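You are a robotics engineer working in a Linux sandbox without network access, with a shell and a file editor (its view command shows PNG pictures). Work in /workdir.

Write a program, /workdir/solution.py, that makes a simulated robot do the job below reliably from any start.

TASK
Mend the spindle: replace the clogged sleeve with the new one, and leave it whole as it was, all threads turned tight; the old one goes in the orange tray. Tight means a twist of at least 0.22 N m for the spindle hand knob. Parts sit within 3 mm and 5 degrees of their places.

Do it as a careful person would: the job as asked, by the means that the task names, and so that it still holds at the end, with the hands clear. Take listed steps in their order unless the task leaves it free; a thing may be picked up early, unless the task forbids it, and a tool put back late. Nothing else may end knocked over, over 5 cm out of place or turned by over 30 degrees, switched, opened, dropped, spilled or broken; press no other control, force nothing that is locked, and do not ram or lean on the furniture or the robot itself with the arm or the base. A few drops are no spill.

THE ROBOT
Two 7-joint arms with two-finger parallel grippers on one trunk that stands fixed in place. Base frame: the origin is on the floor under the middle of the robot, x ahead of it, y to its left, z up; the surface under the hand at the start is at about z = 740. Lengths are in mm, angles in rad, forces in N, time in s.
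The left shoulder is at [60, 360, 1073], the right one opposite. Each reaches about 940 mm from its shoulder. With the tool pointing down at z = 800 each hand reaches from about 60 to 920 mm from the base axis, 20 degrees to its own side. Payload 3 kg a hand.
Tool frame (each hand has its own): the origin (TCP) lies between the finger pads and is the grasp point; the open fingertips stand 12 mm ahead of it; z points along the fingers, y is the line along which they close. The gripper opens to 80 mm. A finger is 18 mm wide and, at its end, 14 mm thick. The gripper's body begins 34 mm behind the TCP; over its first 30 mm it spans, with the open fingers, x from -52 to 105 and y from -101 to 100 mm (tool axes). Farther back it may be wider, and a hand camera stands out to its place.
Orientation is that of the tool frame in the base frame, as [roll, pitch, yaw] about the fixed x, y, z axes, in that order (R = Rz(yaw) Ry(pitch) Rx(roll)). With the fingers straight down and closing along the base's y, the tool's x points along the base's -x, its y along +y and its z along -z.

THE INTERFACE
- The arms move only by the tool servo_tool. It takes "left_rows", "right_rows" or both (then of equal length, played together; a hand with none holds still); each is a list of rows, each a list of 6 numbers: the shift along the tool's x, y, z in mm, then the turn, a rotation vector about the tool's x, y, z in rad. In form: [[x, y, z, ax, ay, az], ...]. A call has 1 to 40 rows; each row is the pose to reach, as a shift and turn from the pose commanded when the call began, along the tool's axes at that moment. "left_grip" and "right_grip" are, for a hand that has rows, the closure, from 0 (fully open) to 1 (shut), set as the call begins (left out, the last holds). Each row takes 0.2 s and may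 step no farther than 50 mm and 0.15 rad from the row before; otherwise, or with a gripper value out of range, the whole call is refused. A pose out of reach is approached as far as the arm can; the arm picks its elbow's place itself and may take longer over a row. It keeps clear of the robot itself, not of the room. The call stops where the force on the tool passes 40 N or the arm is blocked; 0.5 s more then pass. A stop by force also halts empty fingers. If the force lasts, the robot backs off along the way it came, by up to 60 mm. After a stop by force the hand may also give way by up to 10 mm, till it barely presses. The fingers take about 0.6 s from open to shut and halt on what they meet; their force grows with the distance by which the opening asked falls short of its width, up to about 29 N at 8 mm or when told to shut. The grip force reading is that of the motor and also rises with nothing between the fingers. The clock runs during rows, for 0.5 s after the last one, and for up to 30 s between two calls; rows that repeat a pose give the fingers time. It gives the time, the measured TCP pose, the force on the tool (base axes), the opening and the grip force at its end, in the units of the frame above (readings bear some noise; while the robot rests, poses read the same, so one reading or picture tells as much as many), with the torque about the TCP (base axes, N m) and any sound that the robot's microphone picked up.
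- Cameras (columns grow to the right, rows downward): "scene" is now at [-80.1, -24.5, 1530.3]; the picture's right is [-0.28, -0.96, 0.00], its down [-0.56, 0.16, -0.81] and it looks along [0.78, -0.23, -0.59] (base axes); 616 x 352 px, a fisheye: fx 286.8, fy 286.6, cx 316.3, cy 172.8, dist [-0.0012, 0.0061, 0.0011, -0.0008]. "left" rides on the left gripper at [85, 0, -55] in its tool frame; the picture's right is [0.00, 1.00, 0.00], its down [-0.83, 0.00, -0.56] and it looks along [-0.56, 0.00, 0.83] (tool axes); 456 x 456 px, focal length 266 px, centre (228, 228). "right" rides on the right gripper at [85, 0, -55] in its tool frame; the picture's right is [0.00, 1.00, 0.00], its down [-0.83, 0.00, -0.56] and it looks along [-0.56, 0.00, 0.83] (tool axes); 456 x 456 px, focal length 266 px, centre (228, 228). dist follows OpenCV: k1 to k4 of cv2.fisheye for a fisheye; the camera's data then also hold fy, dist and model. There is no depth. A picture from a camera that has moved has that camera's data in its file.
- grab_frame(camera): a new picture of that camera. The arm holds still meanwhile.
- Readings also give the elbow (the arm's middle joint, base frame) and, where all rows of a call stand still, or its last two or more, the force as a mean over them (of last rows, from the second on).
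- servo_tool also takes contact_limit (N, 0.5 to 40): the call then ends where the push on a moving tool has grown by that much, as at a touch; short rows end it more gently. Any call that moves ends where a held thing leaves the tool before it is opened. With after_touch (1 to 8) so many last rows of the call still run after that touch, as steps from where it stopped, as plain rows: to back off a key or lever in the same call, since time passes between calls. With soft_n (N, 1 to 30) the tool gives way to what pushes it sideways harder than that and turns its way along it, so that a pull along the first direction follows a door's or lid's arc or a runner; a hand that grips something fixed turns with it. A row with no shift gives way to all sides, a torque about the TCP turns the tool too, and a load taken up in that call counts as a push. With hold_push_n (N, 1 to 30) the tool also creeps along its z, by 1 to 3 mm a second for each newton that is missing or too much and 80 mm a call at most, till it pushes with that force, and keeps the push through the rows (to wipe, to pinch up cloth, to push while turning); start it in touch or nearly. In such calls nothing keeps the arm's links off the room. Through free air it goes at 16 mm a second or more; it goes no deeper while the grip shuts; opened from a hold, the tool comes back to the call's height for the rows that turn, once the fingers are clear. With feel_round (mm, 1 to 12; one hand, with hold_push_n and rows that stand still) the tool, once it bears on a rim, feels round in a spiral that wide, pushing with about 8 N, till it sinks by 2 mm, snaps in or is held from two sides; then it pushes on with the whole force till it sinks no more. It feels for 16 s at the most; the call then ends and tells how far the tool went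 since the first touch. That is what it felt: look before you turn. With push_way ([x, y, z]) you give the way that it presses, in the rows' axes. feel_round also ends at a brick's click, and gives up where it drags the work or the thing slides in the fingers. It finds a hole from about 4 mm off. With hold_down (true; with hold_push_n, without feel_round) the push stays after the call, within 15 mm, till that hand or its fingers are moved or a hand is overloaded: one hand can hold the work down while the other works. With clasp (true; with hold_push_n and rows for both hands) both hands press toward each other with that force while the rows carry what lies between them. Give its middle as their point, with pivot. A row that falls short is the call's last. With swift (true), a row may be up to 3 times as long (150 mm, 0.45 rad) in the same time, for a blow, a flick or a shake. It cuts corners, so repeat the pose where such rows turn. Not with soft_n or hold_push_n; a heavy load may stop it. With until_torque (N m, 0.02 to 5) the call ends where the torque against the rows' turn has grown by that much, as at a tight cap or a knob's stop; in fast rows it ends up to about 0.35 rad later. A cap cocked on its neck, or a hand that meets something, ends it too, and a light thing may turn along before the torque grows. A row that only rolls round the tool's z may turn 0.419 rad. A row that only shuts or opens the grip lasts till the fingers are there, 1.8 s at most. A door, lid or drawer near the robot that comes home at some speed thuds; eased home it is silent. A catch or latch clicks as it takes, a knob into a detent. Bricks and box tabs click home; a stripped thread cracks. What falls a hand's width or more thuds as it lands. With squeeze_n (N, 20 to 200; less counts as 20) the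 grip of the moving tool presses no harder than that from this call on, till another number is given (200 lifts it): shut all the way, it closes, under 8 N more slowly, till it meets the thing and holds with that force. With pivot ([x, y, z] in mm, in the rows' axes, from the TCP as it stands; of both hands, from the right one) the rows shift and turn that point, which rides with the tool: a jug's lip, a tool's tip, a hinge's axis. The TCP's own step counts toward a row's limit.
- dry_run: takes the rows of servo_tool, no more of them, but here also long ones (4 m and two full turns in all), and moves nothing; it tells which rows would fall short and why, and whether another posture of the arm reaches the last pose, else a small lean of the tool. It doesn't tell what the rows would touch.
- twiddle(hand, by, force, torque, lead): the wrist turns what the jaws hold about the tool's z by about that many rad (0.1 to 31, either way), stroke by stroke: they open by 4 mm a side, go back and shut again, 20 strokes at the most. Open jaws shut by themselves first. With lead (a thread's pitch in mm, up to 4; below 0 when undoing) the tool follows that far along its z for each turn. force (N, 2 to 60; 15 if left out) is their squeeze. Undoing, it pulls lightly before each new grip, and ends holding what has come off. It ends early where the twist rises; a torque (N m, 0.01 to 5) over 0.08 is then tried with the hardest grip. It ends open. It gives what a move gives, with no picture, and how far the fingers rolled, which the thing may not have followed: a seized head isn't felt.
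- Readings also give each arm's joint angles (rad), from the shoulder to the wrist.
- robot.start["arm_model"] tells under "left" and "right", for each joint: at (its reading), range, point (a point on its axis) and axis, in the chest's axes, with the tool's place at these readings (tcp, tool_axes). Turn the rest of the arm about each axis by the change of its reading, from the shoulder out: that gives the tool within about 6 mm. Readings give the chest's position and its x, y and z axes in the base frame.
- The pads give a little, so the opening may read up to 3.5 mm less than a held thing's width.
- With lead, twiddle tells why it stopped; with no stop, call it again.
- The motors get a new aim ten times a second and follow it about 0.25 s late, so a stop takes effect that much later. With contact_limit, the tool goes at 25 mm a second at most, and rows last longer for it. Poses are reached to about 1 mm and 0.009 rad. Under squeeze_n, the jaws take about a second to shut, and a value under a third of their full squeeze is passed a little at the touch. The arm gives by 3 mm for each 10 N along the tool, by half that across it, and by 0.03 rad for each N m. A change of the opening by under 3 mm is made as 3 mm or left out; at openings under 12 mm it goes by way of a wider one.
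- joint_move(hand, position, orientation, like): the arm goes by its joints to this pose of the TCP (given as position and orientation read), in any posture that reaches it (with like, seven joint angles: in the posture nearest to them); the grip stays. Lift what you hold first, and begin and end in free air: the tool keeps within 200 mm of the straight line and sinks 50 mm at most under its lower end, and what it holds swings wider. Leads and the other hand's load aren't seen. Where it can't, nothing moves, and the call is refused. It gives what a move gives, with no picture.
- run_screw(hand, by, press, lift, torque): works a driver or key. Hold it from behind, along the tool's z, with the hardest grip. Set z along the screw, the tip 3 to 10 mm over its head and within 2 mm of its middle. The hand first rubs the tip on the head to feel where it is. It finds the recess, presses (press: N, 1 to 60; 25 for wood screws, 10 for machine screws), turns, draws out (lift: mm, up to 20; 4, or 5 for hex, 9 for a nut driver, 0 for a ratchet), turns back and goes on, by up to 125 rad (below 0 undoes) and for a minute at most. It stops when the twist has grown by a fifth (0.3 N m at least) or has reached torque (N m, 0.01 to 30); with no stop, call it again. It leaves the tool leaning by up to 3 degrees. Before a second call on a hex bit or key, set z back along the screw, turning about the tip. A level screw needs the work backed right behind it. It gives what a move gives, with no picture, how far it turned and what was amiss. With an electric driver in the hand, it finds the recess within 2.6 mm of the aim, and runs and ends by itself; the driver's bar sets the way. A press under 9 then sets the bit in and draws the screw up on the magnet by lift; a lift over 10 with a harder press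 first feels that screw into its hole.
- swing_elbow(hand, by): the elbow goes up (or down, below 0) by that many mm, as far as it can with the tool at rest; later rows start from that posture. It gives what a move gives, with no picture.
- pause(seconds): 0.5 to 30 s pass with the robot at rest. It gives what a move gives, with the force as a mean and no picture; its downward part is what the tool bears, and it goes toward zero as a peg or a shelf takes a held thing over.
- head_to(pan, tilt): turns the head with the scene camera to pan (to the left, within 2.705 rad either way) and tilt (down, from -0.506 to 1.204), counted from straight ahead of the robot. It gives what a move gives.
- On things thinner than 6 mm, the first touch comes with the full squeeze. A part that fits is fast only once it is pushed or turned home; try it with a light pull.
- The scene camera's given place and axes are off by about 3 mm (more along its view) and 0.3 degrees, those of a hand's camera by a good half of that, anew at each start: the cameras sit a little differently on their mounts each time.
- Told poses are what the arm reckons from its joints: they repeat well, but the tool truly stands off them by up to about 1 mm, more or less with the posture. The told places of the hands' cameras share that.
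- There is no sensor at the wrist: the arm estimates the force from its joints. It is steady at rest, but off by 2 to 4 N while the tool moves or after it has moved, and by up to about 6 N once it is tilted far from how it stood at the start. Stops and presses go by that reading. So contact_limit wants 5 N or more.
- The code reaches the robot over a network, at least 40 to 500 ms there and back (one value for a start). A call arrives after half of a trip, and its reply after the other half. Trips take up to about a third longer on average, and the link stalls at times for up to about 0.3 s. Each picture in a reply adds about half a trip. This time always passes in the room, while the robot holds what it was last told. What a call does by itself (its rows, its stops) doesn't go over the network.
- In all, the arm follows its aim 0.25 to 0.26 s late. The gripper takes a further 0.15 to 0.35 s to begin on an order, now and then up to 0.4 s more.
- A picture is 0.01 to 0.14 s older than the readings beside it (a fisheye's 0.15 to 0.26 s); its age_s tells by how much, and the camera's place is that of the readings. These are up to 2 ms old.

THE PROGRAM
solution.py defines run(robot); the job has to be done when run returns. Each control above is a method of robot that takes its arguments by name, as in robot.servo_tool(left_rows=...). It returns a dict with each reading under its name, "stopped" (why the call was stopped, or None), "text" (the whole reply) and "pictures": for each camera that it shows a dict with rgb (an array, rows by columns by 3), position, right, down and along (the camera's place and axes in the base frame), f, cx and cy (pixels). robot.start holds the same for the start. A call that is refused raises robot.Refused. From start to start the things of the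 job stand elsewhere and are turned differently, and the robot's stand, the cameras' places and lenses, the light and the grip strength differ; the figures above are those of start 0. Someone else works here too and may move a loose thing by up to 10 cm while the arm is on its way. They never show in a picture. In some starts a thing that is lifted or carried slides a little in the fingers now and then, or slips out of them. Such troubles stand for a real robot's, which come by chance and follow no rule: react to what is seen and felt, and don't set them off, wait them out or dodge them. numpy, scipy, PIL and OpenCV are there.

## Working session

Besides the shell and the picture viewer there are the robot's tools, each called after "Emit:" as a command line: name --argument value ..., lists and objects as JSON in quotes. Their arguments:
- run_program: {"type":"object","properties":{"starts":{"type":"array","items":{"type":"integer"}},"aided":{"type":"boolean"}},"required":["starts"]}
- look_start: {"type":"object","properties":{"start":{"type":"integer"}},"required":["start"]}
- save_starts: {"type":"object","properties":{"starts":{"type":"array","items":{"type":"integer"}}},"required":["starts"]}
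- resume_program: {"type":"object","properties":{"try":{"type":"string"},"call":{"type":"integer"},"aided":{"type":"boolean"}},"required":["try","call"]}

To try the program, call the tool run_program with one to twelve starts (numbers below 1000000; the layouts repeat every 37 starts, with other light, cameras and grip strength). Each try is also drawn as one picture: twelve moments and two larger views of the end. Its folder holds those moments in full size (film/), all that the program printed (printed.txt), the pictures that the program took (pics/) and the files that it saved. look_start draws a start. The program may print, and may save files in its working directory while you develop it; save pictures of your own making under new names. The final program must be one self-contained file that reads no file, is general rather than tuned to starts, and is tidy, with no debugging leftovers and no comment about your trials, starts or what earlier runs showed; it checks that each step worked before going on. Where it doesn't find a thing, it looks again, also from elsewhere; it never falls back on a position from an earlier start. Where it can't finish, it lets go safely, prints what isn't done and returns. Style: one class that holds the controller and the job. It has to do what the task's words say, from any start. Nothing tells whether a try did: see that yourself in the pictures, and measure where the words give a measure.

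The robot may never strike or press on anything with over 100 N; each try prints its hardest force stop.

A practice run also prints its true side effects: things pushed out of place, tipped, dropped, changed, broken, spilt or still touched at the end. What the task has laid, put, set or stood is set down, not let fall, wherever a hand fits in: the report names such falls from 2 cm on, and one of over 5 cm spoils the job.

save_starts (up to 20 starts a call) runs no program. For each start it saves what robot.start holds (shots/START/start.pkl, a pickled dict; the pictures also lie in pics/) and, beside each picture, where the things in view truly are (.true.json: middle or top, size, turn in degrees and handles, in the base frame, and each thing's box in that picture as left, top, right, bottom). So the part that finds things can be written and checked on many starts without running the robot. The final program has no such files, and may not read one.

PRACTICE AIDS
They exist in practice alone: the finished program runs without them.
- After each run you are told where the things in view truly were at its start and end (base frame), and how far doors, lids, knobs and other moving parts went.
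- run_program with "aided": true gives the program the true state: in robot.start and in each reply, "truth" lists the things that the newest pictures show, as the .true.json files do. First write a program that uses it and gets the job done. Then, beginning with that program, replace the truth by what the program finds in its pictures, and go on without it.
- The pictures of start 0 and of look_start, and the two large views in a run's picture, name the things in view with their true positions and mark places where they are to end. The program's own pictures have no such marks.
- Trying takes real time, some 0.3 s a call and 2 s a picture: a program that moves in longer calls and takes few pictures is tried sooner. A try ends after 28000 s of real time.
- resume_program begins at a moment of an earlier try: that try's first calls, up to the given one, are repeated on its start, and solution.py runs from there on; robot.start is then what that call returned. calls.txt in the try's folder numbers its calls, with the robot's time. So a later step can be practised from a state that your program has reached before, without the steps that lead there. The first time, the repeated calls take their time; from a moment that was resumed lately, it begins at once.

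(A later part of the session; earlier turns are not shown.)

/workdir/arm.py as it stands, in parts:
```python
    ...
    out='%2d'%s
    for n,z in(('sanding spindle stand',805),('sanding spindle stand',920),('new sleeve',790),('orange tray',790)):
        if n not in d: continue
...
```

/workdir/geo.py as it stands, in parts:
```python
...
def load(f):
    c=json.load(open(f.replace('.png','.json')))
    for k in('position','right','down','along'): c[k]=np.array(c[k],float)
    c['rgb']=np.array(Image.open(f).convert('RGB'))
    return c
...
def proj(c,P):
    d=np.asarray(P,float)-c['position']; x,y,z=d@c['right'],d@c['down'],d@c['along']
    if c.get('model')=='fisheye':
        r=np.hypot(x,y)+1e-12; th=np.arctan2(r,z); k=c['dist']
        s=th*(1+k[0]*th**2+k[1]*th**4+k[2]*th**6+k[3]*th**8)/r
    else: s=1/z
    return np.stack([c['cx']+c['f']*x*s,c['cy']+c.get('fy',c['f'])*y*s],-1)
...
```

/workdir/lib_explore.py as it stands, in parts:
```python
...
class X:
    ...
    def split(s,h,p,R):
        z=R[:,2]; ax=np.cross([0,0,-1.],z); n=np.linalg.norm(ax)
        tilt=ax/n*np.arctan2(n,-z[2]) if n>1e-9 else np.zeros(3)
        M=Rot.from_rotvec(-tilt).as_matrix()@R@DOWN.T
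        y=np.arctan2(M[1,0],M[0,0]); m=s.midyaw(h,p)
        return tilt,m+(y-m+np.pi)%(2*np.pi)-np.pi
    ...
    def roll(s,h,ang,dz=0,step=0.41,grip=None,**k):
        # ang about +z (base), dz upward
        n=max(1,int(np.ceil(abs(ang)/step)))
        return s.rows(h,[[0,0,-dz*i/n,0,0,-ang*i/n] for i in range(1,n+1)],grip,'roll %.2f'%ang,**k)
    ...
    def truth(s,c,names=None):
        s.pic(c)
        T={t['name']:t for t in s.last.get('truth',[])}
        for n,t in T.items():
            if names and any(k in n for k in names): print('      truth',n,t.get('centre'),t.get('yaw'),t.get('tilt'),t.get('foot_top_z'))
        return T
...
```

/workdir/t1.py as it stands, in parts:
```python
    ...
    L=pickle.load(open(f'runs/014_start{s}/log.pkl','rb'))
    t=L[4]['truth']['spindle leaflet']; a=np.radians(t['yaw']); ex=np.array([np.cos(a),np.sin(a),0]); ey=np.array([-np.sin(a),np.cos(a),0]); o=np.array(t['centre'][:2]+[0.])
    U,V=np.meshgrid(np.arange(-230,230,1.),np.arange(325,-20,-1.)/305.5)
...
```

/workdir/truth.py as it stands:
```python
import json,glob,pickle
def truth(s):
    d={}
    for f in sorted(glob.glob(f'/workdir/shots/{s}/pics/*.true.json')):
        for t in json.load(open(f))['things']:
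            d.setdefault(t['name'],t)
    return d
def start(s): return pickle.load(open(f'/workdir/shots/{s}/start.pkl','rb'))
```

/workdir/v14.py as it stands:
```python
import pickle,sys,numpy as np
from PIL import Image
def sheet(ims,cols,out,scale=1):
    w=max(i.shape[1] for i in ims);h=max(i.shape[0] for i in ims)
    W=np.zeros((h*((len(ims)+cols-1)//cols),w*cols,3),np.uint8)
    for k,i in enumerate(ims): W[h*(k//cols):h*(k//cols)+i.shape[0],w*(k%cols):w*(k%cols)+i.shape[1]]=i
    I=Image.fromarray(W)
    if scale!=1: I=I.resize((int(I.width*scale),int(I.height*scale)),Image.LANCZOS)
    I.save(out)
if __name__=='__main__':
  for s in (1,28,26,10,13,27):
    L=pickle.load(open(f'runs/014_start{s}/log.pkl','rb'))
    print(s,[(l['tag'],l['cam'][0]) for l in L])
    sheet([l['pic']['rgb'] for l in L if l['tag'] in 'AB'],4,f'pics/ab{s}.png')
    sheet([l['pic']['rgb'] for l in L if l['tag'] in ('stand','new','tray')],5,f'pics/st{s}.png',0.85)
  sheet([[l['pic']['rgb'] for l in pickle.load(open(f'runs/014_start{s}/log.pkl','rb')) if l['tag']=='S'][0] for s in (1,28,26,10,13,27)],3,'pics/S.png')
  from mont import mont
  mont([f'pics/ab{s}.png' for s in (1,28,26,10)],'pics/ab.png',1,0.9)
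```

View /workdir/pics/zoom.png

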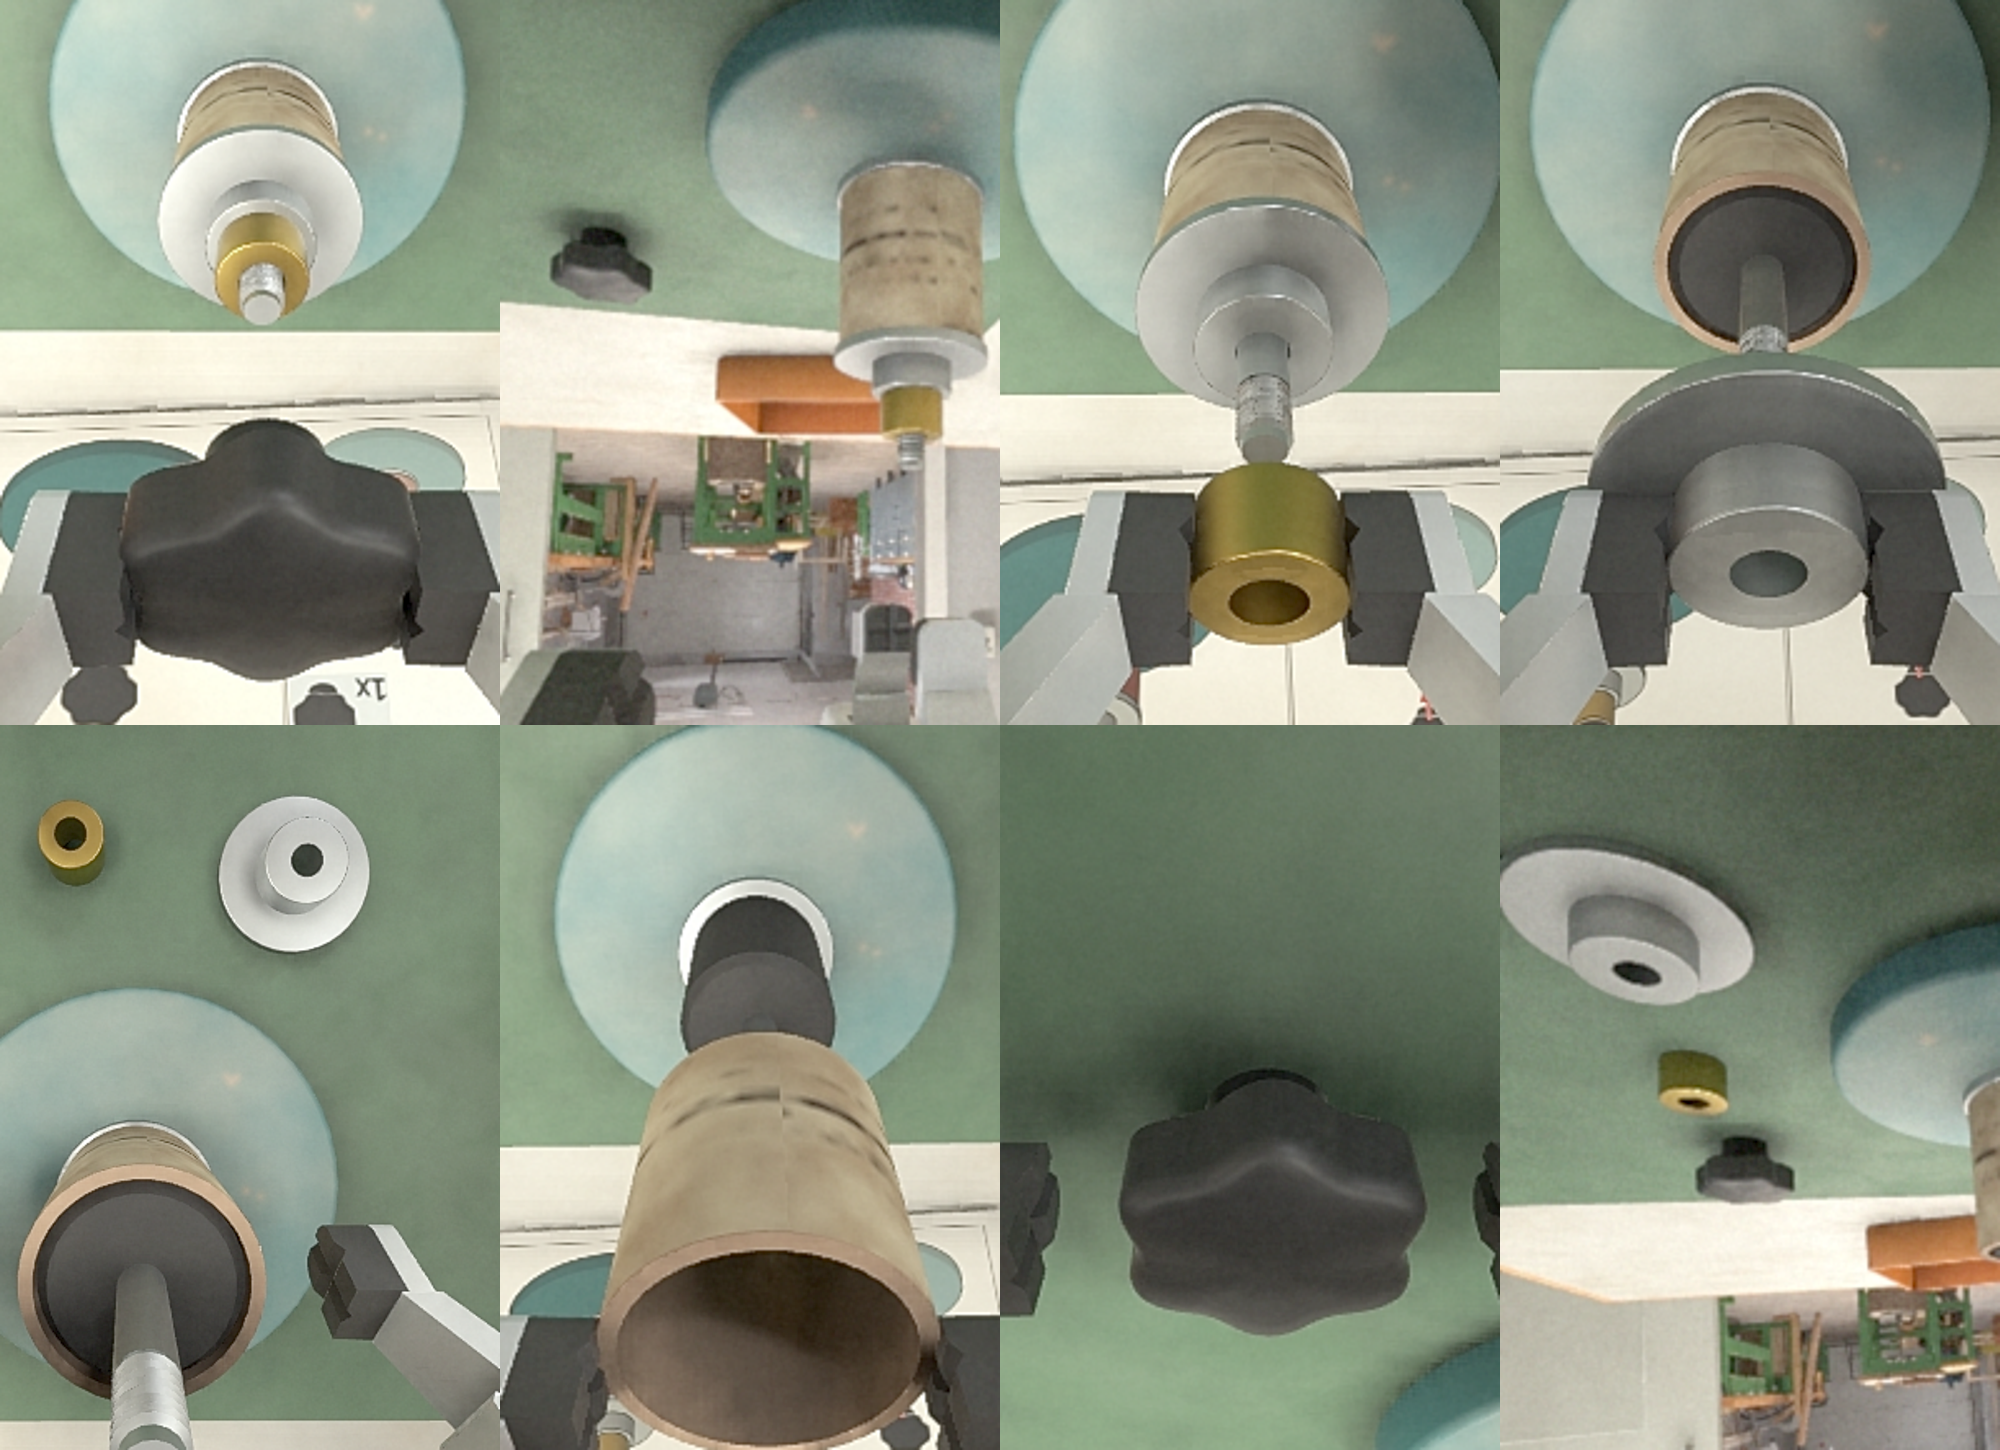

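```bash
cd /workdir && cat > data.py <<'E'
import pickle,glob,numpy as np
from truth import truth
def surveys():
    out={}
    for f in sorted(glob.glob('runs/01[45]_start*/log.pkl')):
        s=int(f.split('start')[1].split('/')[0]); L=pickle.load(open(f,'rb'))
        if isinstance(L,tuple): L=L[0]
        out[s]=L
    return out
E
cat > t3.py <<'E'
import numpy as np,cv2
from data import *
from geo import proj
import matplotlib; 
E
python -c "import matplotlib" ; cat > t3.py <<'E'
import numpy as np,cv2
from data import *
from geo import proj
from scipy.spatial.transform import Rotation as Rot
def white(rgb):
    p=rgb.reshape(-1,3).astype(float)[::7]; hi=p.max(1); lo=p.min(1)
    g=p[(lo>0.72*hi)&(hi>110)]
    u=g[g.max(1)<250]
    c=np.median(u/u.mean(1,keepdims=True),0)
    return c*np.percentile(g.mean(1),70)
S={}
for s,L in surveys().items():
    T=L[4]['truth']
    for l in L[:5]:
        c={k:(np.array(v,float) if k in('position','right','down','along') else v) for k,v in l['pic'].items()}
        w=white(c['rgb']); 
        if l['tag']in'AS' and s<30: print(s,l['cam'],np.round(w))
        im=(cv2.GaussianBlur(c['rgb'],(0,0),0.8)+6.)/(w+6)
        F=np.dstack([np.log(im[...,0]/im[...,1]),np.log(im[...,1]/im[...,2]),im.max(2)])
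        def add(n,X):
            uv=np.round(proj(c,np.array(X,float))).astype(int); ok=(uv[:,0]>=0)&(uv[:,0]<F.shape[1])&(uv[:,1]>=0)&(uv[:,1]<290)
            if ok.all(): S.setdefault(n+' '+l['tag'].replace('B','A'),[]).append(np.median(F[uv[:,1],uv[:,0]],0))
        a=np.linspace(0,6.28,20); ring=np.c_[np.cos(a),np.sin(a),0*a]
        st=np.array(T['sanding spindle stand']['centre'][:2]+[0.])
        add('base',st+ring*58+[0,0,758]); add('knob',st+ring*8+[0,0,870]); add('mat',st+ring*88+[0,0,740])
        e=c['position']-st; e[2]=0; e/=np.linalg.norm(e)
        add('old',[st+e*25+[0,0,z] for z in (775,780,790,795)]); add('brass',[st+e*11+[0,0,z] for z in (838,841)])
        n=np.array(T['new sleeve']['centre']); e=c['position']-n; e[2]=0; e/=np.linalg.norm(e); add('new',[n+e*25+[0,0,z] for z in (-10,-5,0)])
        if 'orange tray' in T: add('tray',np.array(T['orange tray']['centre'])-[0,0,13]+ring*25); add('trayw',np.array(T['orange tray']['centre'])+ring*66)
        if 'sleeve board' in T: add('board',np.array(T['sleeve board']['centre'])+[0,0,6]+ring*45)
        t=T['spindle leaflet']; y=np.radians(t['yaw']); ex=np.array([np.cos(y),np.sin(y),0]); ey=np.array([-np.sin(y),np.cos(y),0]); o=np.array(t['centre'][:2]+[0.])
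        if l['tag']!='S' or t['yaw']<0: add('print',[o+ex*(125+36*p[0])+ey*(-96+152*(67+36*p[1])/305.5)+[0,0,740+265*(67+36*p[1])/305.5] for p in ring])
np.set_printoptions(precision=2,suppress=True)
for n in sorted(S): v=np.array(S[n]); print('%-8s'%n,len(v),np.percentile(v,4,0),np.median(v,0),np.percentile(v,96,0))
E
python t3.py
```

```text
1 left [220. 215. 202.]
1 right [251. 237. 218.]
1 scene [228. 224. 214.]
10 left [226. 221. 200.]
10 right [245. 261. 225.]
10 scene [237. 226. 203.]
13 left [235. 218. 193.]
13 right [210. 202. 184.]
13 scene [250. 225. 202.]
26 left [241. 218. 192.]
26 right [206. 200. 188.]
26 scene [216. 203. 184.]
27 left [238. 233. 214.]
27 right [241. 239. 218.]
27 scene [233. 236. 224.]
28 left [221. 217. 208.]
28 right [202. 206. 200.]
28 scene [217. 211. 201.]Traceback (most recent call last):
  File "<string>", line 1, in <module>
    import matplotlib
ModuleNotFoundError: No module named 'matplotlib'
Traceback (most recent call last):
  File "/workdir/t3.py", line 31, in <module>
    t=T['spindle leaflet']; y=np.radians(t['yaw']); ex=np.array([np.cos(y),np.sin(y),0]); ey=np.array([-np.sin(y),np.cos(y),0]); o=np.array(t['centre'][:2]+[0.])
      ~^^^^^^^^^^^^^^^^^^^
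KeyError: 'spindle leaflet'
```

```bash
cd /workdir && python - <<'E'
import re
s=open('t3.py').read()
s=s.replace("T=L[4]['truth']","T={**truth(s%37),**L[4]['truth']}").replace("        if l['tag']in'AS' and s<30: print(s,l['cam'],np.round(w))\n","").replace("        t=T['spindle leaflet']","        if 'spindle leaflet' not in T: print('no leaflet',s); continue\n        t=T['spindle leaflet']")
open('t3.py','w').write(s)
E
python t3.py; python - <<'E'
from data import *
from v14 import sheet
D=surveys()
sheet([l['pic']['rgb'] for s in (40,43,44,52) for l in D[s][:4]],4,'pics/ab.png',0.8)
E
```

```text
no leaflet 40
no leaflet 40
no leaflet 40
no leaflet 40
no leaflet 40
no leaflet 52
no leaflet 52
no leaflet 52
no leaflet 52
no leaflet 52
base A   38 [-0.18 -0.05  0.66] [-0.15 -0.03  0.78] [-0.12 -0.01  0.88]
base S   18 [-0.19 -0.02  0.76] [-0.17 -0.02  0.81] [-0.09  0.01  0.87]
board A  36 [-0.1  -0.1   0.71] [-0.08 -0.09  0.84] [-0.05 -0.07  0.95]
board S  18 [-0.1  -0.09  0.65] [-0.09 -0.07  0.88] [0.01 0.01 1.06]
brass A  54 [-0.   -0.06  0.35] [0.13 0.52 0.52] [0.19 0.72 0.68]
brass S  18 [-0.01  0.06  0.42] [0.02 0.16 0.57] [0.1  0.4  0.71]
knob A   37 [-0.02 -0.09  0.35] [ 0.   -0.06  0.43] [ 0.03 -0.04  0.52]
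knob S   18 [-0.07 -0.05  0.37] [-0.03 -0.04  0.43] [ 0.   -0.01  0.49]
mat A    33 [-0.23  0.1   0.49] [-0.2   0.13  0.6 ] [-0.14  0.15  0.67]
mat S    18 [-0.24  0.09  0.61] [-0.22  0.12  0.66] [-0.05  0.16  0.71]
new A    37 [0.1  0.03 0.37] [0.61 0.13 0.56] [0.67 0.2  0.82]
new S    18 [0.05 0.05 0.35] [0.57 0.17 0.48] [0.65 0.26 0.8 ]
old A    62 [0.02 0.02 0.45] [0.09 0.19 0.6 ] [0.15 0.23 0.75]
old S    18 [0.05 0.18 0.52] [0.07 0.21 0.57] [0.09 0.23 0.65]
print A  33 [-0.37 -0.04  0.33] [-0.35 -0.02  0.4 ] [-0.29 -0.01  0.49]
print S  3 [-0.37 -0.02  0.44] [-0.35 -0.02  0.44] [-0.34 -0.01  0.46]
tray A   29 [0.12 0.18 1.01] [0.23 0.23 1.08] [0.32 0.31 1.18]
tray S   17 [0.13 0.23 1.  ] [0.25 0.3  1.07] [0.29 0.34 1.14]
trayw A  25 [0.34 0.22 0.84] [0.37 0.31 0.94] [0.44 0.46 0.99]
trayw S  17 [0.35 0.36 0.79] [0.41 0.4  0.88] [0.5  0.57 0.96]
```

View /workdir/pics/ab.png

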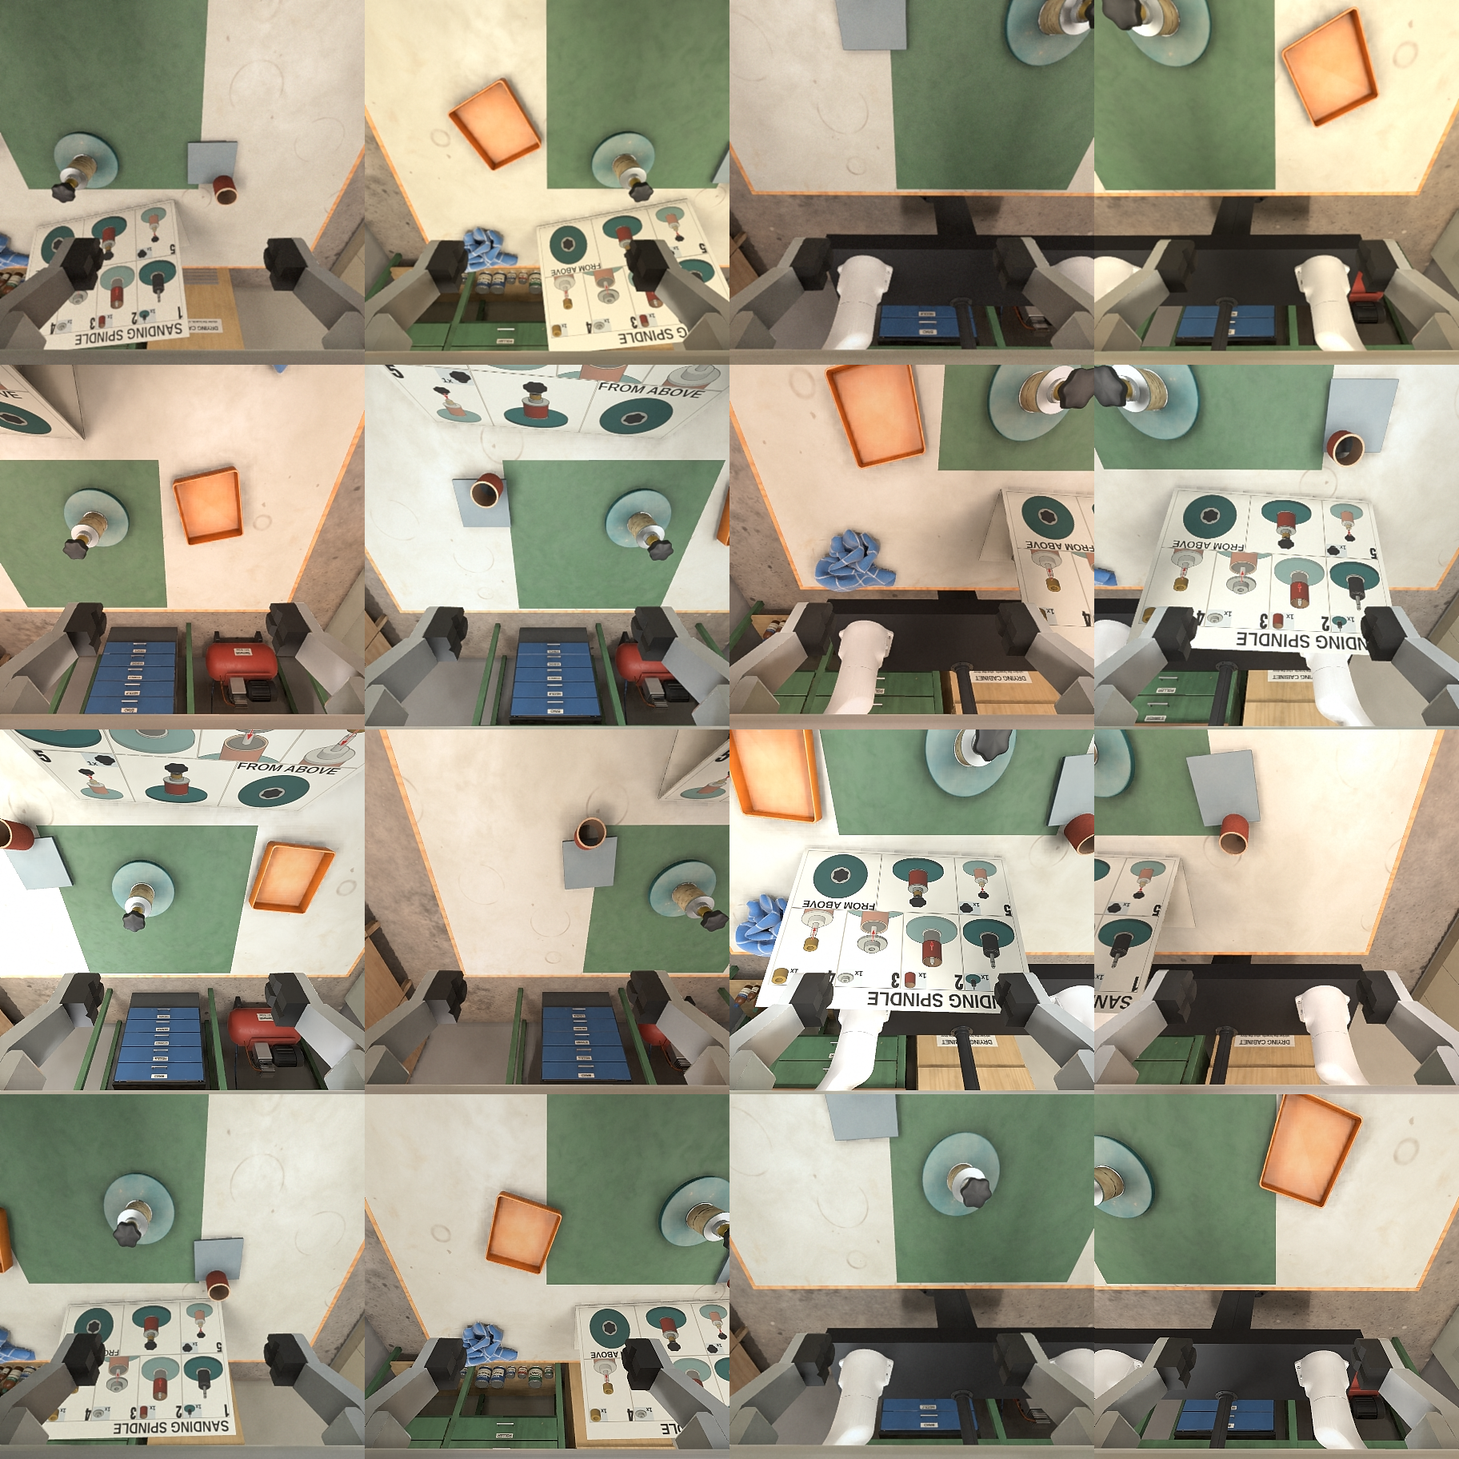

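```bash
mkdir -p /workdir/src && cd /workdir/src && cat > a_head.py <<'E'
"""Replace the clogged sleeve of the sanding spindle.

Lengths are in mm and angles in rad. Poses are 4 x 4 matrices in the base frame; a part's
frame sits in the middle of its foot, with z along its axis.
"""
import cv2
import numpy as np
from scipy.spatial import cKDTree
from scipy.spatial.transform import Rotation

TABLE = 740.0
HANDS = {"left": 1, "right": -1}
DOWN = np.diag([-1.0, 1.0, -1.0, 1.0])

# Outlines (radius, height) of the round things, and each part's height on the spindle.
SLEEVE = [(22.3, 0), (25.5, 0), (25.5, 55), (22.3, 55)]
PROFILES = {
    "stand": [(0, 0), (72, 0), (72, 18), (27, 18), (27, 24), (21, 24), (21, 76), (20, 77),
              (4.7, 77), (4.7, 119), (3.9, 120), (0, 120)],
    "old sleeve": SLEEVE,
    "new sleeve": SLEEVE,
    "flange": [(5.5, 0), (27, 0), (27, 4.5), (14, 4.5), (14, 15), (5.5, 15)],
    "collar": [(5.5, 0), (11, 0), (11, 15), (5.5, 15)],
    "knob": [(0, 0), (11, 0), (11, 13), (19, 13), (20, 14), (20, 25), (19.4, 26.4), (18, 27), (0, 27)],
}
SEATS = {"old sleeve": 24.0, "new sleeve": 24.0, "flange": 79.0, "collar": 94.0, "knob": 109.0}
LOBES = 0.085

# Colours as ranges of log(red / green), log(green / blue) and brightness, after white balance.
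COLOURS = {
    "teal": ((-0.30, -0.09), (-0.08, 0.04), (0.55, 2.0)),
    "print": ((-0.70, -0.24), (-0.10, 0.06), (0.10, 0.62)),
    "mat": ((-0.45, -0.09), (0.06, 0.30), (0.15, 0.95)),
    "red": ((0.45, 1.50), (-0.05, 0.30), (0.20, 0.95)),
    "orange": ((0.09, 0.70), (0.16, 1.20), (0.74, 2.0)),
    "dark": ((-0.09, 0.09), (-0.16, 0.04), (0.0, 0.56)),
    "white": ((-0.07, 0.07), (-0.09, 0.09), (0.62, 2.0)),
    "tan": ((0.03, 0.22), (0.12, 0.34), (0.25, 0.90)),
    "brass": ((0.00, 0.30), (0.36, 1.50), (0.20, 2.0)),
}
GRID_STEP = 5.0
GRID = np.stack(np.meshgrid(np.arange(200, 1250, GRID_STEP), np.arange(-700, 700, GRID_STEP),
                            indexing="ij"), -1)


# ---------------------------------------------------------------- geometry

def frame(position=(0, 0, 0), turn=(0, 0, 0)):
    pose = np.eye(4)
    pose[:3, :3] = cv2.Rodrigues(np.array(turn, float))[0]
    pose[:3, 3] = position
    return pose


def inverse(pose):
    back = np.eye(4)
    back[:3, :3] = pose[:3, :3].T
    back[:3, 3] = -pose[:3, 3] @ pose[:3, :3]
    return back


def apply(pose, points):
    return np.asarray(points, float) @ pose[:3, :3].T + pose[:3, 3]


def as_row(pose):
    """Shift and rotation vector of a pose."""
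    return np.r_[pose[:3, 3], Rotation.from_matrix(pose[:3, :3]).as_rotvec()]


def raised(pose, height):
    return frame((0, 0, height)) @ pose


def yawed(angle):
    return frame(turn=(0, 0, angle))


def lean_of(axis):
    """Rotation vector of the shortest turn from straight up to this direction."""
    side = np.hypot(axis[0], axis[1])
    if side < 1e-9:
        return np.array([0.0 if axis[2] > 0 else np.pi, 0.0, 0.0])
    return np.array([-axis[1], axis[0], 0.0]) / side * np.arctan2(side, axis[2])


def ring(radius, height, count=16):
    angle = np.arange(count) * 2 * np.pi / count
    return np.c_[radius * np.cos(angle), radius * np.sin(angle), np.full(count, float(height))]


def lattice(xs, ys, zs):
    return np.stack(np.meshgrid(xs, ys, zs, indexing="ij"), -1).reshape(-1, 3).astype(float)


def on_leaflet(across, up):
    """Points of the leaflet's sloping face in its own frame."""
    across, up = np.broadcast_arrays(across, up)
    return np.stack([across, -96 + 0.4975 * up, 0.8675 * up], -1).reshape(-1, 3)


def build_shape(name):
    """Mesh, sharp rims and filled cross-section of a round thing."""
    corners = np.array(PROFILES[name], float)
    sides = np.roll(corners, -1, 0) - corners
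    lengths = np.linalg.norm(sides, axis=1)
    bends = np.sum(sides * np.roll(sides, 1, 0), 1) / (lengths * np.roll(lengths, 1))
    outline, sharp = [], []
    for corner, side, length, bend in zip(corners, sides, lengths, bends):
        count = int(np.ceil(length / 4)) if side[1] else 1
        outline += [corner + side * i / count for i in range(count)]
        sharp += [bend < 0.75 and corner[0] > 0] + [False] * (count - 1)
    radius, height = np.array(outline).T[:, :, None]
    angle = np.arange(72) * np.pi / 36
    lobes = LOBES if name == "knob" else 0.0
    radius = radius * (1 - lobes * np.cos(6 * angle) * (radius > 15))
    mesh = np.dstack([radius * np.cos(angle), radius * np.sin(angle), height + 0 * angle])
    along = np.roll(mesh, -1, 0) - mesh
    around = np.roll(mesh, -1, 1) - mesh
    section = np.zeros((500, 320), np.uint8)
    cv2.fillPoly(section, [np.round(corners * 4 + [0, 4]).astype(np.int32)], 1)
    return {"mesh": mesh, "sharp": np.array(sharp), "lobes": lobes, "along": along,
            "around": around + np.roll(around, 1, 1),
            "normals": np.cross(around + np.roll(around, -1, 0), along),
            "section": cv2.erode(section, np.ones((5, 5), np.uint8)) > 0,
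            "radius": corners[:, 0].max(), "height": corners[:, 1].max()}


SHAPES = {name: build_shape(name) for name in PROFILES}


def is_inside(name, points):
    shape = SHAPES[name]
    radius = np.hypot(points[..., 0], points[..., 1])
    if shape["lobes"]:
        wave = np.cos(6 * np.arctan2(points[..., 1], points[..., 0]))
        radius = radius / (1 - shape["lobes"] * wave * (radius > 15))
    return shape["section"][np.clip(points[..., 2] * 4 + 4.5, 0, 499).astype(int),
                            np.clip(radius * 4 + 0.5, 0, 319).astype(int)]


# ---------------------------------------------------------------- pictures

def project(view, points, camera=None):
    local = apply(inverse(view["pose"] if camera is None else camera), points)
    sideways, depth = local[..., :2], np.maximum(local[..., 2:], 1.0)
    if view["dist"] is None:
        return view["centre"] + view["focal"] * sideways / depth
    radius = np.linalg.norm(sideways, axis=-1, keepdims=True) + 1e-9
    angle = np.arctan2(radius, depth)
    angle = angle * np.polyval([*view["dist"][::-1], 1], angle ** 2)
    return view["centre"] + view["focal"] * sideways * angle / radius


def sample(image, pixels):
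    """Values of an image at an (n, m, 2) array of pixels; zero beyond its borders."""
    return cv2.remap(image, pixels.astype(np.float32), None, cv2.INTER_LINEAR)


def white_of(rgb):
    pixels = rgb.reshape(-1, 3)[::5].astype(float)
    pale = pixels[(pixels.min(1) > 0.72 * pixels.max(1)) & (pixels.max(1) > 110)]
    unclipped = pale[pale.max(1) < 250]
    if len(unclipped) < 100:
        return np.array([225.0, 218.0, 203.0])
    tint = np.median(unclipped / unclipped.mean(1, keepdims=True), 0)
    return tint * np.percentile(pale.mean(1), 70)


def make_view(picture, white):
    pose = frame(picture["position"])
    axes = np.array([picture["right"], picture["down"], picture["along"]], float).T
    pose[:3, :3] = Rotation.from_matrix(axes).as_matrix()
    image = cv2.GaussianBlur(picture["rgb"].astype(np.float32), (0, 0), 0.7)
    even = (image + 6) / (white + 6)
    chroma = [np.log(even[..., 0] / even[..., 1]), np.log(even[..., 1] / even[..., 2]), even.max(2)]
    return {"pose": pose, "image": image, "chroma": chroma, "dist": picture.get("dist"),
            "centre": np.array([picture["cx"], picture["cy"]]) - 0.5,
            "focal": np.array([picture["f"], picture.get("fy", picture["f"])]),
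            "open": np.ones(image.shape[:2], np.float32), "maps": {}}


def blank_out(view, points):
    """Mark what these points span in the picture as not to be trusted."""
    hull = cv2.convexHull(np.clip(project(view, points), -2000, 2000).astype(np.int32))
    cv2.fillConvexPoly(view["open"], hull, 0.0)
    cv2.polylines(view["open"], [hull], True, 0.0, 4)


def colour_map(view, colour):
    if colour not in view["maps"]:
        inside = [np.clip(0.5 + np.minimum(value - low, high - value) / 0.04, 0, 1)
                  for value, (low, high) in zip(view["chroma"], COLOURS[colour])]
        view["maps"][colour] = np.min(inside, 0).astype(np.float32)
    return view["maps"][colour] * view["open"]


def colour_share(views, colour, points):
    """For an (n, m, 3) array of points: the share of the views that show the colour there."""
    hits = seen = 0.0
    for view in views:
        pixels = project(view, points)
        hits = hits + sample(colour_map(view, colour), pixels)
        seen = seen + sample(view["open"], pixels)
    return hits / (seen + 0.2 * (len(views) > 1) + 1e-3), seen


def match_pattern(views, pattern, yaws=(0.0,), allowed=True, count=1):
    """Best places on the table for a pattern of (colour, weight, points), as (score, pose)."""
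    layers = {}
    for colour, _, points in pattern:
        for height in np.unique(np.round(points[:, 2] / 10) * 10):
            level = np.dstack([GRID, np.full(GRID.shape[:2], TABLE + height)])
            layers[colour, height] = np.pad(colour_share(views, colour, level)[0], 60)
    rows, columns = GRID.shape[:2]
    scores = np.zeros((len(yaws), rows, columns), np.float32)
    for score, yaw in zip(scores, yaws):
        for colour, weight, points in pattern:
            cells = np.round(apply(yawed(yaw), points)[:, :2] / GRID_STEP).astype(int) + 60
            for (i, j), height in zip(cells, np.round(points[:, 2] / 10) * 10):
                score += weight / len(points) * layers[colour, height][i:i + rows, j:j + columns]
    best = np.where(allowed, cv2.GaussianBlur(scores.max(0), (0, 0), 0.8), -1)
    found = []
    for _ in range(count):
        i, j = np.unravel_index(best.argmax(), best.shape)
        found.append((best[i, j], frame((*GRID[i, j], TABLE), (0, 0, yaws[scores[:, i, j].argmax()]))))
        best[np.linalg.norm(GRID - GRID[i, j], axis=-1) < 30] = -1
    return found


def visible_edges(view, bodies, others=()):
    """Points on the edges that the bodies show to the camera, and their normals in the picture."""
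    eye = view["pose"][:3, 3]
    points, tangents = [], []
    for name, pose in bodies:
        shape = SHAPES[name]
        mesh = shape["mesh"]
        front = np.sum(shape["normals"] * (apply(inverse(pose), eye) - mesh), -1) > 0
        below = np.roll(front, 1, 0)
        rims = ((front != below) | (shape["sharp"][:, None] & front)) & (np.hypot(*mesh.T[:2]).T > 1)
        rims[np.hypot(*mesh[:, 0, :2].T) < 12, 1::2] = False
        flanks = front != np.roll(front, 1, 1)
        points.append(apply(pose, np.r_[mesh[rims], (mesh + shape["along"] / 2)[flanks]]))
        tangents.append(np.r_[shape["around"][rims], shape["along"][flanks]] @ pose[:3, :3].T)
    points, tangents = np.concatenate(points), np.concatenate(tangents)
    sight = (eye - points) / np.linalg.norm(eye - points, axis=1, keepdims=True)
    rays = points[:, None] + sight[:, None] * np.arange(1.5, 130, 2.5)[:, None]
    pixels = project(view, points)
    shown = sample(view["open"], pixels[None])[0] > 0.99
    for name, pose in [*bodies, *others]:
        shown &= ~is_inside(name, apply(inverse(pose), rays)).any(1)
    way = project(view, points + 0.01 * tangents) - pixels
    way /= np.linalg.norm(way, axis=1, keepdims=True) + 1e-12
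    return points[shown], (way[:, ::-1] * [1, -1])[shown]


def nearest_edges(view, pixels, normals, reach):
    """Distance along each normal to the likeliest edge in the picture, and that edge's strength."""
    steps = np.arange(-reach - 1.5, reach + 1.6, 0.5)
    lines = pixels[:, None] + steps[:, None] * normals[:, None]
    beside = (normals[:, ::-1] * [1, -1])[:, None]
    values = sum(sample(view["image"], lines + beside * shift) for shift in (-1, 0, 1)) / 3
    slope = np.linalg.norm(values[:, 2:] - values[:, :-2], axis=-1)
    before, middle, after = slope[:, :-2], slope[:, 1:-1], slope[:, 2:]
    steps = steps[2:-2]
    strength = middle ** 2 / (middle ** 2 + 64) * ((middle >= before) & (middle > after))
    pick = np.arange(len(pixels)), np.argmax(strength * np.exp(-(steps / reach) ** 2), 1)
    curve = np.minimum(before[pick] - 2 * middle[pick] + after[pick], -1e-6)
    return steps[pick[1]] + np.clip((before[pick] - after[pick]) / (4 * curve), -0.3, 0.3), strength[pick]


def slope_maps(view):
    """Edge strength across each of eight directions, blurred, stacked in one array."""
    if "slopes" not in view["maps"]:
        smooth = cv2.GaussianBlur(view["image"], (0, 0), 0.9)
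        across, down = np.gradient(smooth, axis=(1, 0))
        slopes = np.array([np.sum((np.cos(a) * across + np.sin(a) * down) ** 2, -1)
                           for a in np.arange(8) * np.pi / 8])
        slopes = np.maximum(slopes - np.roll(slopes, 4, 0), 0)
        view["maps"]["slopes"] = np.array([cv2.GaussianBlur(s / (s + 50), (0, 0), 1.0) for s in slopes])
    return view["maps"]["slopes"] * view["open"]


def slide_search(views, bodies, others, reach):
    """The level shift within reach at which the bodies' edges best meet those in the pictures."""
    steps = np.linspace(-reach, reach, 2 * int(np.ceil(reach / 1.2)) + 1)
    shifts = lattice(steps, steps, [0])
    total, count = np.zeros(len(shifts)), 20
    for view in views:
        points, normals = visible_edges(view, bodies, others)
        points, normals = points[::2], normals[::2]
        slopes = slope_maps(view)
        bins = np.round(np.arctan2(normals[:, 1], normals[:, 0]) * 8 / np.pi).astype(int) % 8
        pixels = np.round(project(view, points + shifts[:, None])).astype(int)
        pixels = np.clip(pixels, 0, np.array(slopes.shape[:0:-1]) - 1)
        total += slopes[bins, pixels[..., 1], pixels[..., 0]].sum(1)
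        count += len(points)
    return total.max() / count, frame(shifts[total.argmax()])


def fit_edges(views, bodies, others, pivot, freedom, mount_freedom=(0, 0, 0, 0, 0, 0),
              reaches=(5, 4, 3, 2.5, 2, 2)):
    """Move the bodies about a pivot frame, and the camera on its mount, till the edges agree.

    The freedoms give how far each of the six coordinates may be expected to be off.
    Returns the share of edges that agree, the bodies' motion and the mount's correction.
    """
    scale = np.r_[freedom, mount_freedom].astype(float)
    free = np.flatnonzero(scale)
    state = np.zeros(12)

    def changes(values):
        values = values * scale
        return pivot @ frame(values[:3], values[3:6]) @ inverse(pivot), frame(values[6:9], values[9:])

    for reach in reaches:
        motion, mount = changes(state)
        nudges = [changes(state + 1e-3 * np.eye(12)[k]) for k in free]
        slopes, gaps, strengths = [np.zeros((0, len(free)))], [[]], [[]]
        for told in views:
            view = {**told, "pose": told["pose"] @ mount}
            points, normals = visible_edges(view, [(n, motion @ p) for n, p in bodies], others)
            if len(points):
                pixels = project(view, points)
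                gap, strength = nearest_edges(view, pixels, normals, reach)
                rest = apply(inverse(motion), points)
                moved = np.array([project(view, apply(m, rest), told["pose"] @ c) for m, c in nudges])
                slopes.append(np.sum((moved - pixels) * normals, -1).T / 1e-3)
                gaps.append(gap)
                strengths.append(strength)
        slopes, gaps, strengths = map(np.concatenate, (slopes, gaps, strengths))
        step = np.zeros(len(free))
        for width in (reach / 2, reach / 3, reach / 4):
            weights = 0.3 * strengths / (1 + ((gaps - slopes @ step) / width) ** 2)
            step = np.linalg.solve(slopes.T * weights @ slopes + np.eye(len(free)),
                                   slopes.T * weights @ gaps - state[free])
        state[free] += step
    agreed = np.sum(strengths * np.exp(-((gaps - slopes @ step) / 1.2) ** 2)) / (len(gaps) + 10)
    return (agreed, *changes(state))


# ---------------------------------------------------------------- patterns for the wide search

def tray_pattern():
    floor = lattice(np.linspace(-45, 45, 4), np.linspace(-55, 55, 4), [4])
    rim, beyond = (np.r_[lattice([-65 - out, 65 + out], np.linspace(-60, 60, 5), [height]),
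                         lattice(np.linspace(-50, 50, 5), [-75 - out, 75 + out], [height])]
                   for out, height in ((-7, 30), (12, 30)))
    return [("orange", 0.4, floor), ("orange", 0.6, rim), ("orange", -0.6, beyond)]


def leaflet_pattern():
    discs = [(125, 67, 40, 40), (-25, 46, 40, 17), (-152, 175, 34, 16)]
    circle = ring(1, 0, 12)
    inside, outside = (np.concatenate([on_leaflet(u + (a + out) * circle[:, 0], v + (b + out) * circle[:, 1])
                                       for u, v, a, b in discs]) for out in (0, 22))
    return [("print", 1.0, inside), ("print", -1.0, outside)]


PATTERNS = {
    "stand": [("teal", 0.8, np.r_[ring(62, 18), ring(45, 18)]), ("teal", -0.8, ring(88, 18)),
              ("dark", 0.2, ring(6, 130, 4))],
    "tray": tray_pattern(),
    "leaflet": leaflet_pattern(),
    "new sleeve": [("red", 1.0, np.r_[ring(10, 30, 4), ring(22, 30, 8)]), ("red", -1.0, ring(60, 30))],
}
E
cat > ../dev.py <<'E'
import sys,numpy as np,cv2,time
sys.path.insert(0,'/workdir/src')
from a_head import *
from data import *
np.set_printoptions(precision=2,suppress=True,linewidth=200)
def mask_hand(view,tool,w):
    for s in(-1,1):
        blank_out(view,apply(tool,lattice([-10,10],s*(w/2+np.array([0,15])),[-10,12])))
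        blank_out(view,apply(tool,np.r_[lattice([-11,11],s*(w/2+np.array([3,18])),[0]),lattice([-14,14],s*(w/2+np.array([4,42])),[-45])]))
    view['open'][440:]=0
def tool_of(l):
    T=np.eye(4); T[:3,3],T[:3,:3]=l['pose']; return T
def views_of(L):
    W={l['cam']:white_of(l['pic']['rgb']) for l in L[::-1] if l['tag'] in('A','S')}
    V=[]
    for l in L:
        v=make_view(l['pic'],W[l['cam']]); v['tag']=l['tag']; v['cam']=l['cam']
        if l['cam']!='scene': v['tool']=tool_of(l); mask_hand(v,v['tool'],80)
        V.append(v)
    return V
def overlay(view,bodies,others=(),k=3,size=200,centre=None):
    P,N=visible_edges(view,bodies,others); uv=project(view,P)
    im=(255*(np.clip(view['image'],0,255)/255)**0.8*(0.6+0.4*view['open'][...,None])).astype(np.uint8)
    im=cv2.resize(im,None,fx=k,fy=k,interpolation=cv2.INTER_CUBIC)
    for u in uv: cv2.circle(im,tuple(np.round((u+0.5)*k-0.5).astype(int)),1,(255,0,255),-1)
    c=(uv.min(0)+uv.max(0))/2 if len(uv) else np.array([228,228])
    c=np.clip(c.astype(int),size//2,np.array(view['open'].shape[::-1])-size//2)
    return im[(c[1]-size//2)*k:(c[1]+size//2)*k,(c[0]-size//2)*k:(c[0]+size//2)*k]
def stack(T,names=('old sleeve','flange','collar','knob'),yaw=0):
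    return [('stand',T)]+[(n,T@frame((0,0,SEATS[n]),(0,0,yaw))) for n in names]
def yaw_of(T): return np.degrees(np.arctan2(T[1,0],T[0,0]))
E
cd /workdir && cat > t4.py <<'E'
from dev import *
import re
for s,L in surveys().items():
    T={**truth(s%37),**L[4]['truth']}
    V=views_of(L[:5]); out='%3d'%s; t0=time.time()
    for n,tn,yaws in(('stand','sanding spindle stand',[0.]),('tray','orange tray',np.arange(0,np.pi,0.087)),('leaflet','spindle leaflet',np.arange(0,2*np.pi,0.052)),('new sleeve','new sleeve',[0.])):
        F=match_pattern(V,PATTERNS[n],yaws,count=2)
        e=F[0][1][:2,3]-T[tn]['centre'][:2] if tn in T else F[0][1][:2,3]
        out+=' | %s %.2f/%.2f %4.0f %4.0f'%(n[:3],F[0][0],F[1][0],*e)
        if len(yaws)>1: out+=' %3.0f'%((yaw_of(F[0][1])-T.get(tn,{'yaw':0})['yaw']+90)%180-90)
    print(out,'%.1fs'%(time.time()-t0))
E
python t4.py
```

```text
  1 | sta 0.70/0.25   -1    3 | tra 0.76/0.52    3    0  -0 | lea 0.37/0.14    0   -1   1 | new 0.65/0.63  530  698 0.7s
 10 | sta 0.56/0.18    0    0 | tra 0.63/0.42    3   -4  -0 | lea 0.73/0.29    0   -6   1 | new 0.47/0.31   -8   -8 0.7s
 13 | sta 0.71/0.19   -1   -1 | tra 0.76/0.52    2    2  -6 | lea 0.52/0.18    1    2  -2 | new 0.74/0.60  573  814 0.6s
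 26 | sta 0.67/0.23   -7    1 | tra 0.71/0.55    5    1  -1 | lea 0.41/0.17    5    0   0 | new 0.61/0.53  496  584 0.6s
 27 | sta 0.73/0.25    0    1 | tra 0.75/0.53    3    5  -2 | lea 0.77/0.35    4    1  -1 | new 0.56/0.38   -7    1 0.7s
 28 | sta 0.62/0.23   -6    0 | tra 0.61/0.46    3   -5  -4 | lea 0.40/0.16    2   -2  -2 | new 0.72/0.64  540  743 0.7s
 37 | sta 0.77/0.23   -4   -2 | tra 0.72/0.48    3    3   2 | lea 0.52/0.18    1    0  -1 | new 0.69/0.67  589  797 0.7s
 40 | sta 0.69/0.20   -5   -1 | tra 0.73/0.49   -1   -4   2 | lea 0.69/0.37 1015  -10 -77 | new 0.61/0.44  -14   -8 0.7s
 42 | sta 0.71/0.26   -2    1 | tra 0.71/0.51   -2   -1  -3 | lea 0.50/0.20   -2    4   1 | new 0.65/0.64  561  858 0.7s
 43 | sta 0.74/0.20   -3    2 | tra 0.75/0.52    3    4   2 | lea 0.49/0.18    1   -1   0 | new 0.73/0.66  563  807 0.6s
 44 | sta 0.75/0.24   -2   -5 | tra 0.66/0.52    5   -6   1 | lea 0.51/0.20    1    2  -1 | new 0.69/0.66  600  717 0.7s
 45 | sta 0.77/0.23   -3    3 | tra 0.76/0.51   -1    1   6 | lea 0.49/0.19    4   -2  -1 | new 0.66/0.65  548  570 0.7s
 48 | sta 0.74/0.21   -4    2 | tra 0.72/0.51    5    4   2 | lea 0.53/0.19    1    6  -1 | new 0.67/0.65  556  824 0.6s
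 52 | sta 0.79/0.30   -1    0 | tra 0.75/0.52    3   -2  -2 | lea 0.78/0.39  995   95 -86 | new 0.64/0.41  -13   -1 0.7s
 60 | sta 0.73/0.19   -6    1 | tra 0.73/0.53    0    4  -0 | lea 0.52/0.18    3   -1   0 | new 0.67/0.65  548  588 0.7s
 62 | sta 0.78/0.23   -4   -4 | tra 0.72/0.51  760  445  90 | lea 0.52/0.19    4   -2   0 | new 0.65/0.64  590  615 0.7s
 70 | sta 0.73/0.23   -3    0 | tra 0.70/0.49    2    0   2 | lea 0.50/0.19   -1    0  -2 | new 0.70/0.64  587  827 0.7s
 73 | sta 0.77/0.21    0   -1 | tra 0.76/0.52    5   -1   1 | lea 0.79/0.36    5    0   0 | new 0.36/0.32   -5    0 0.6s
```

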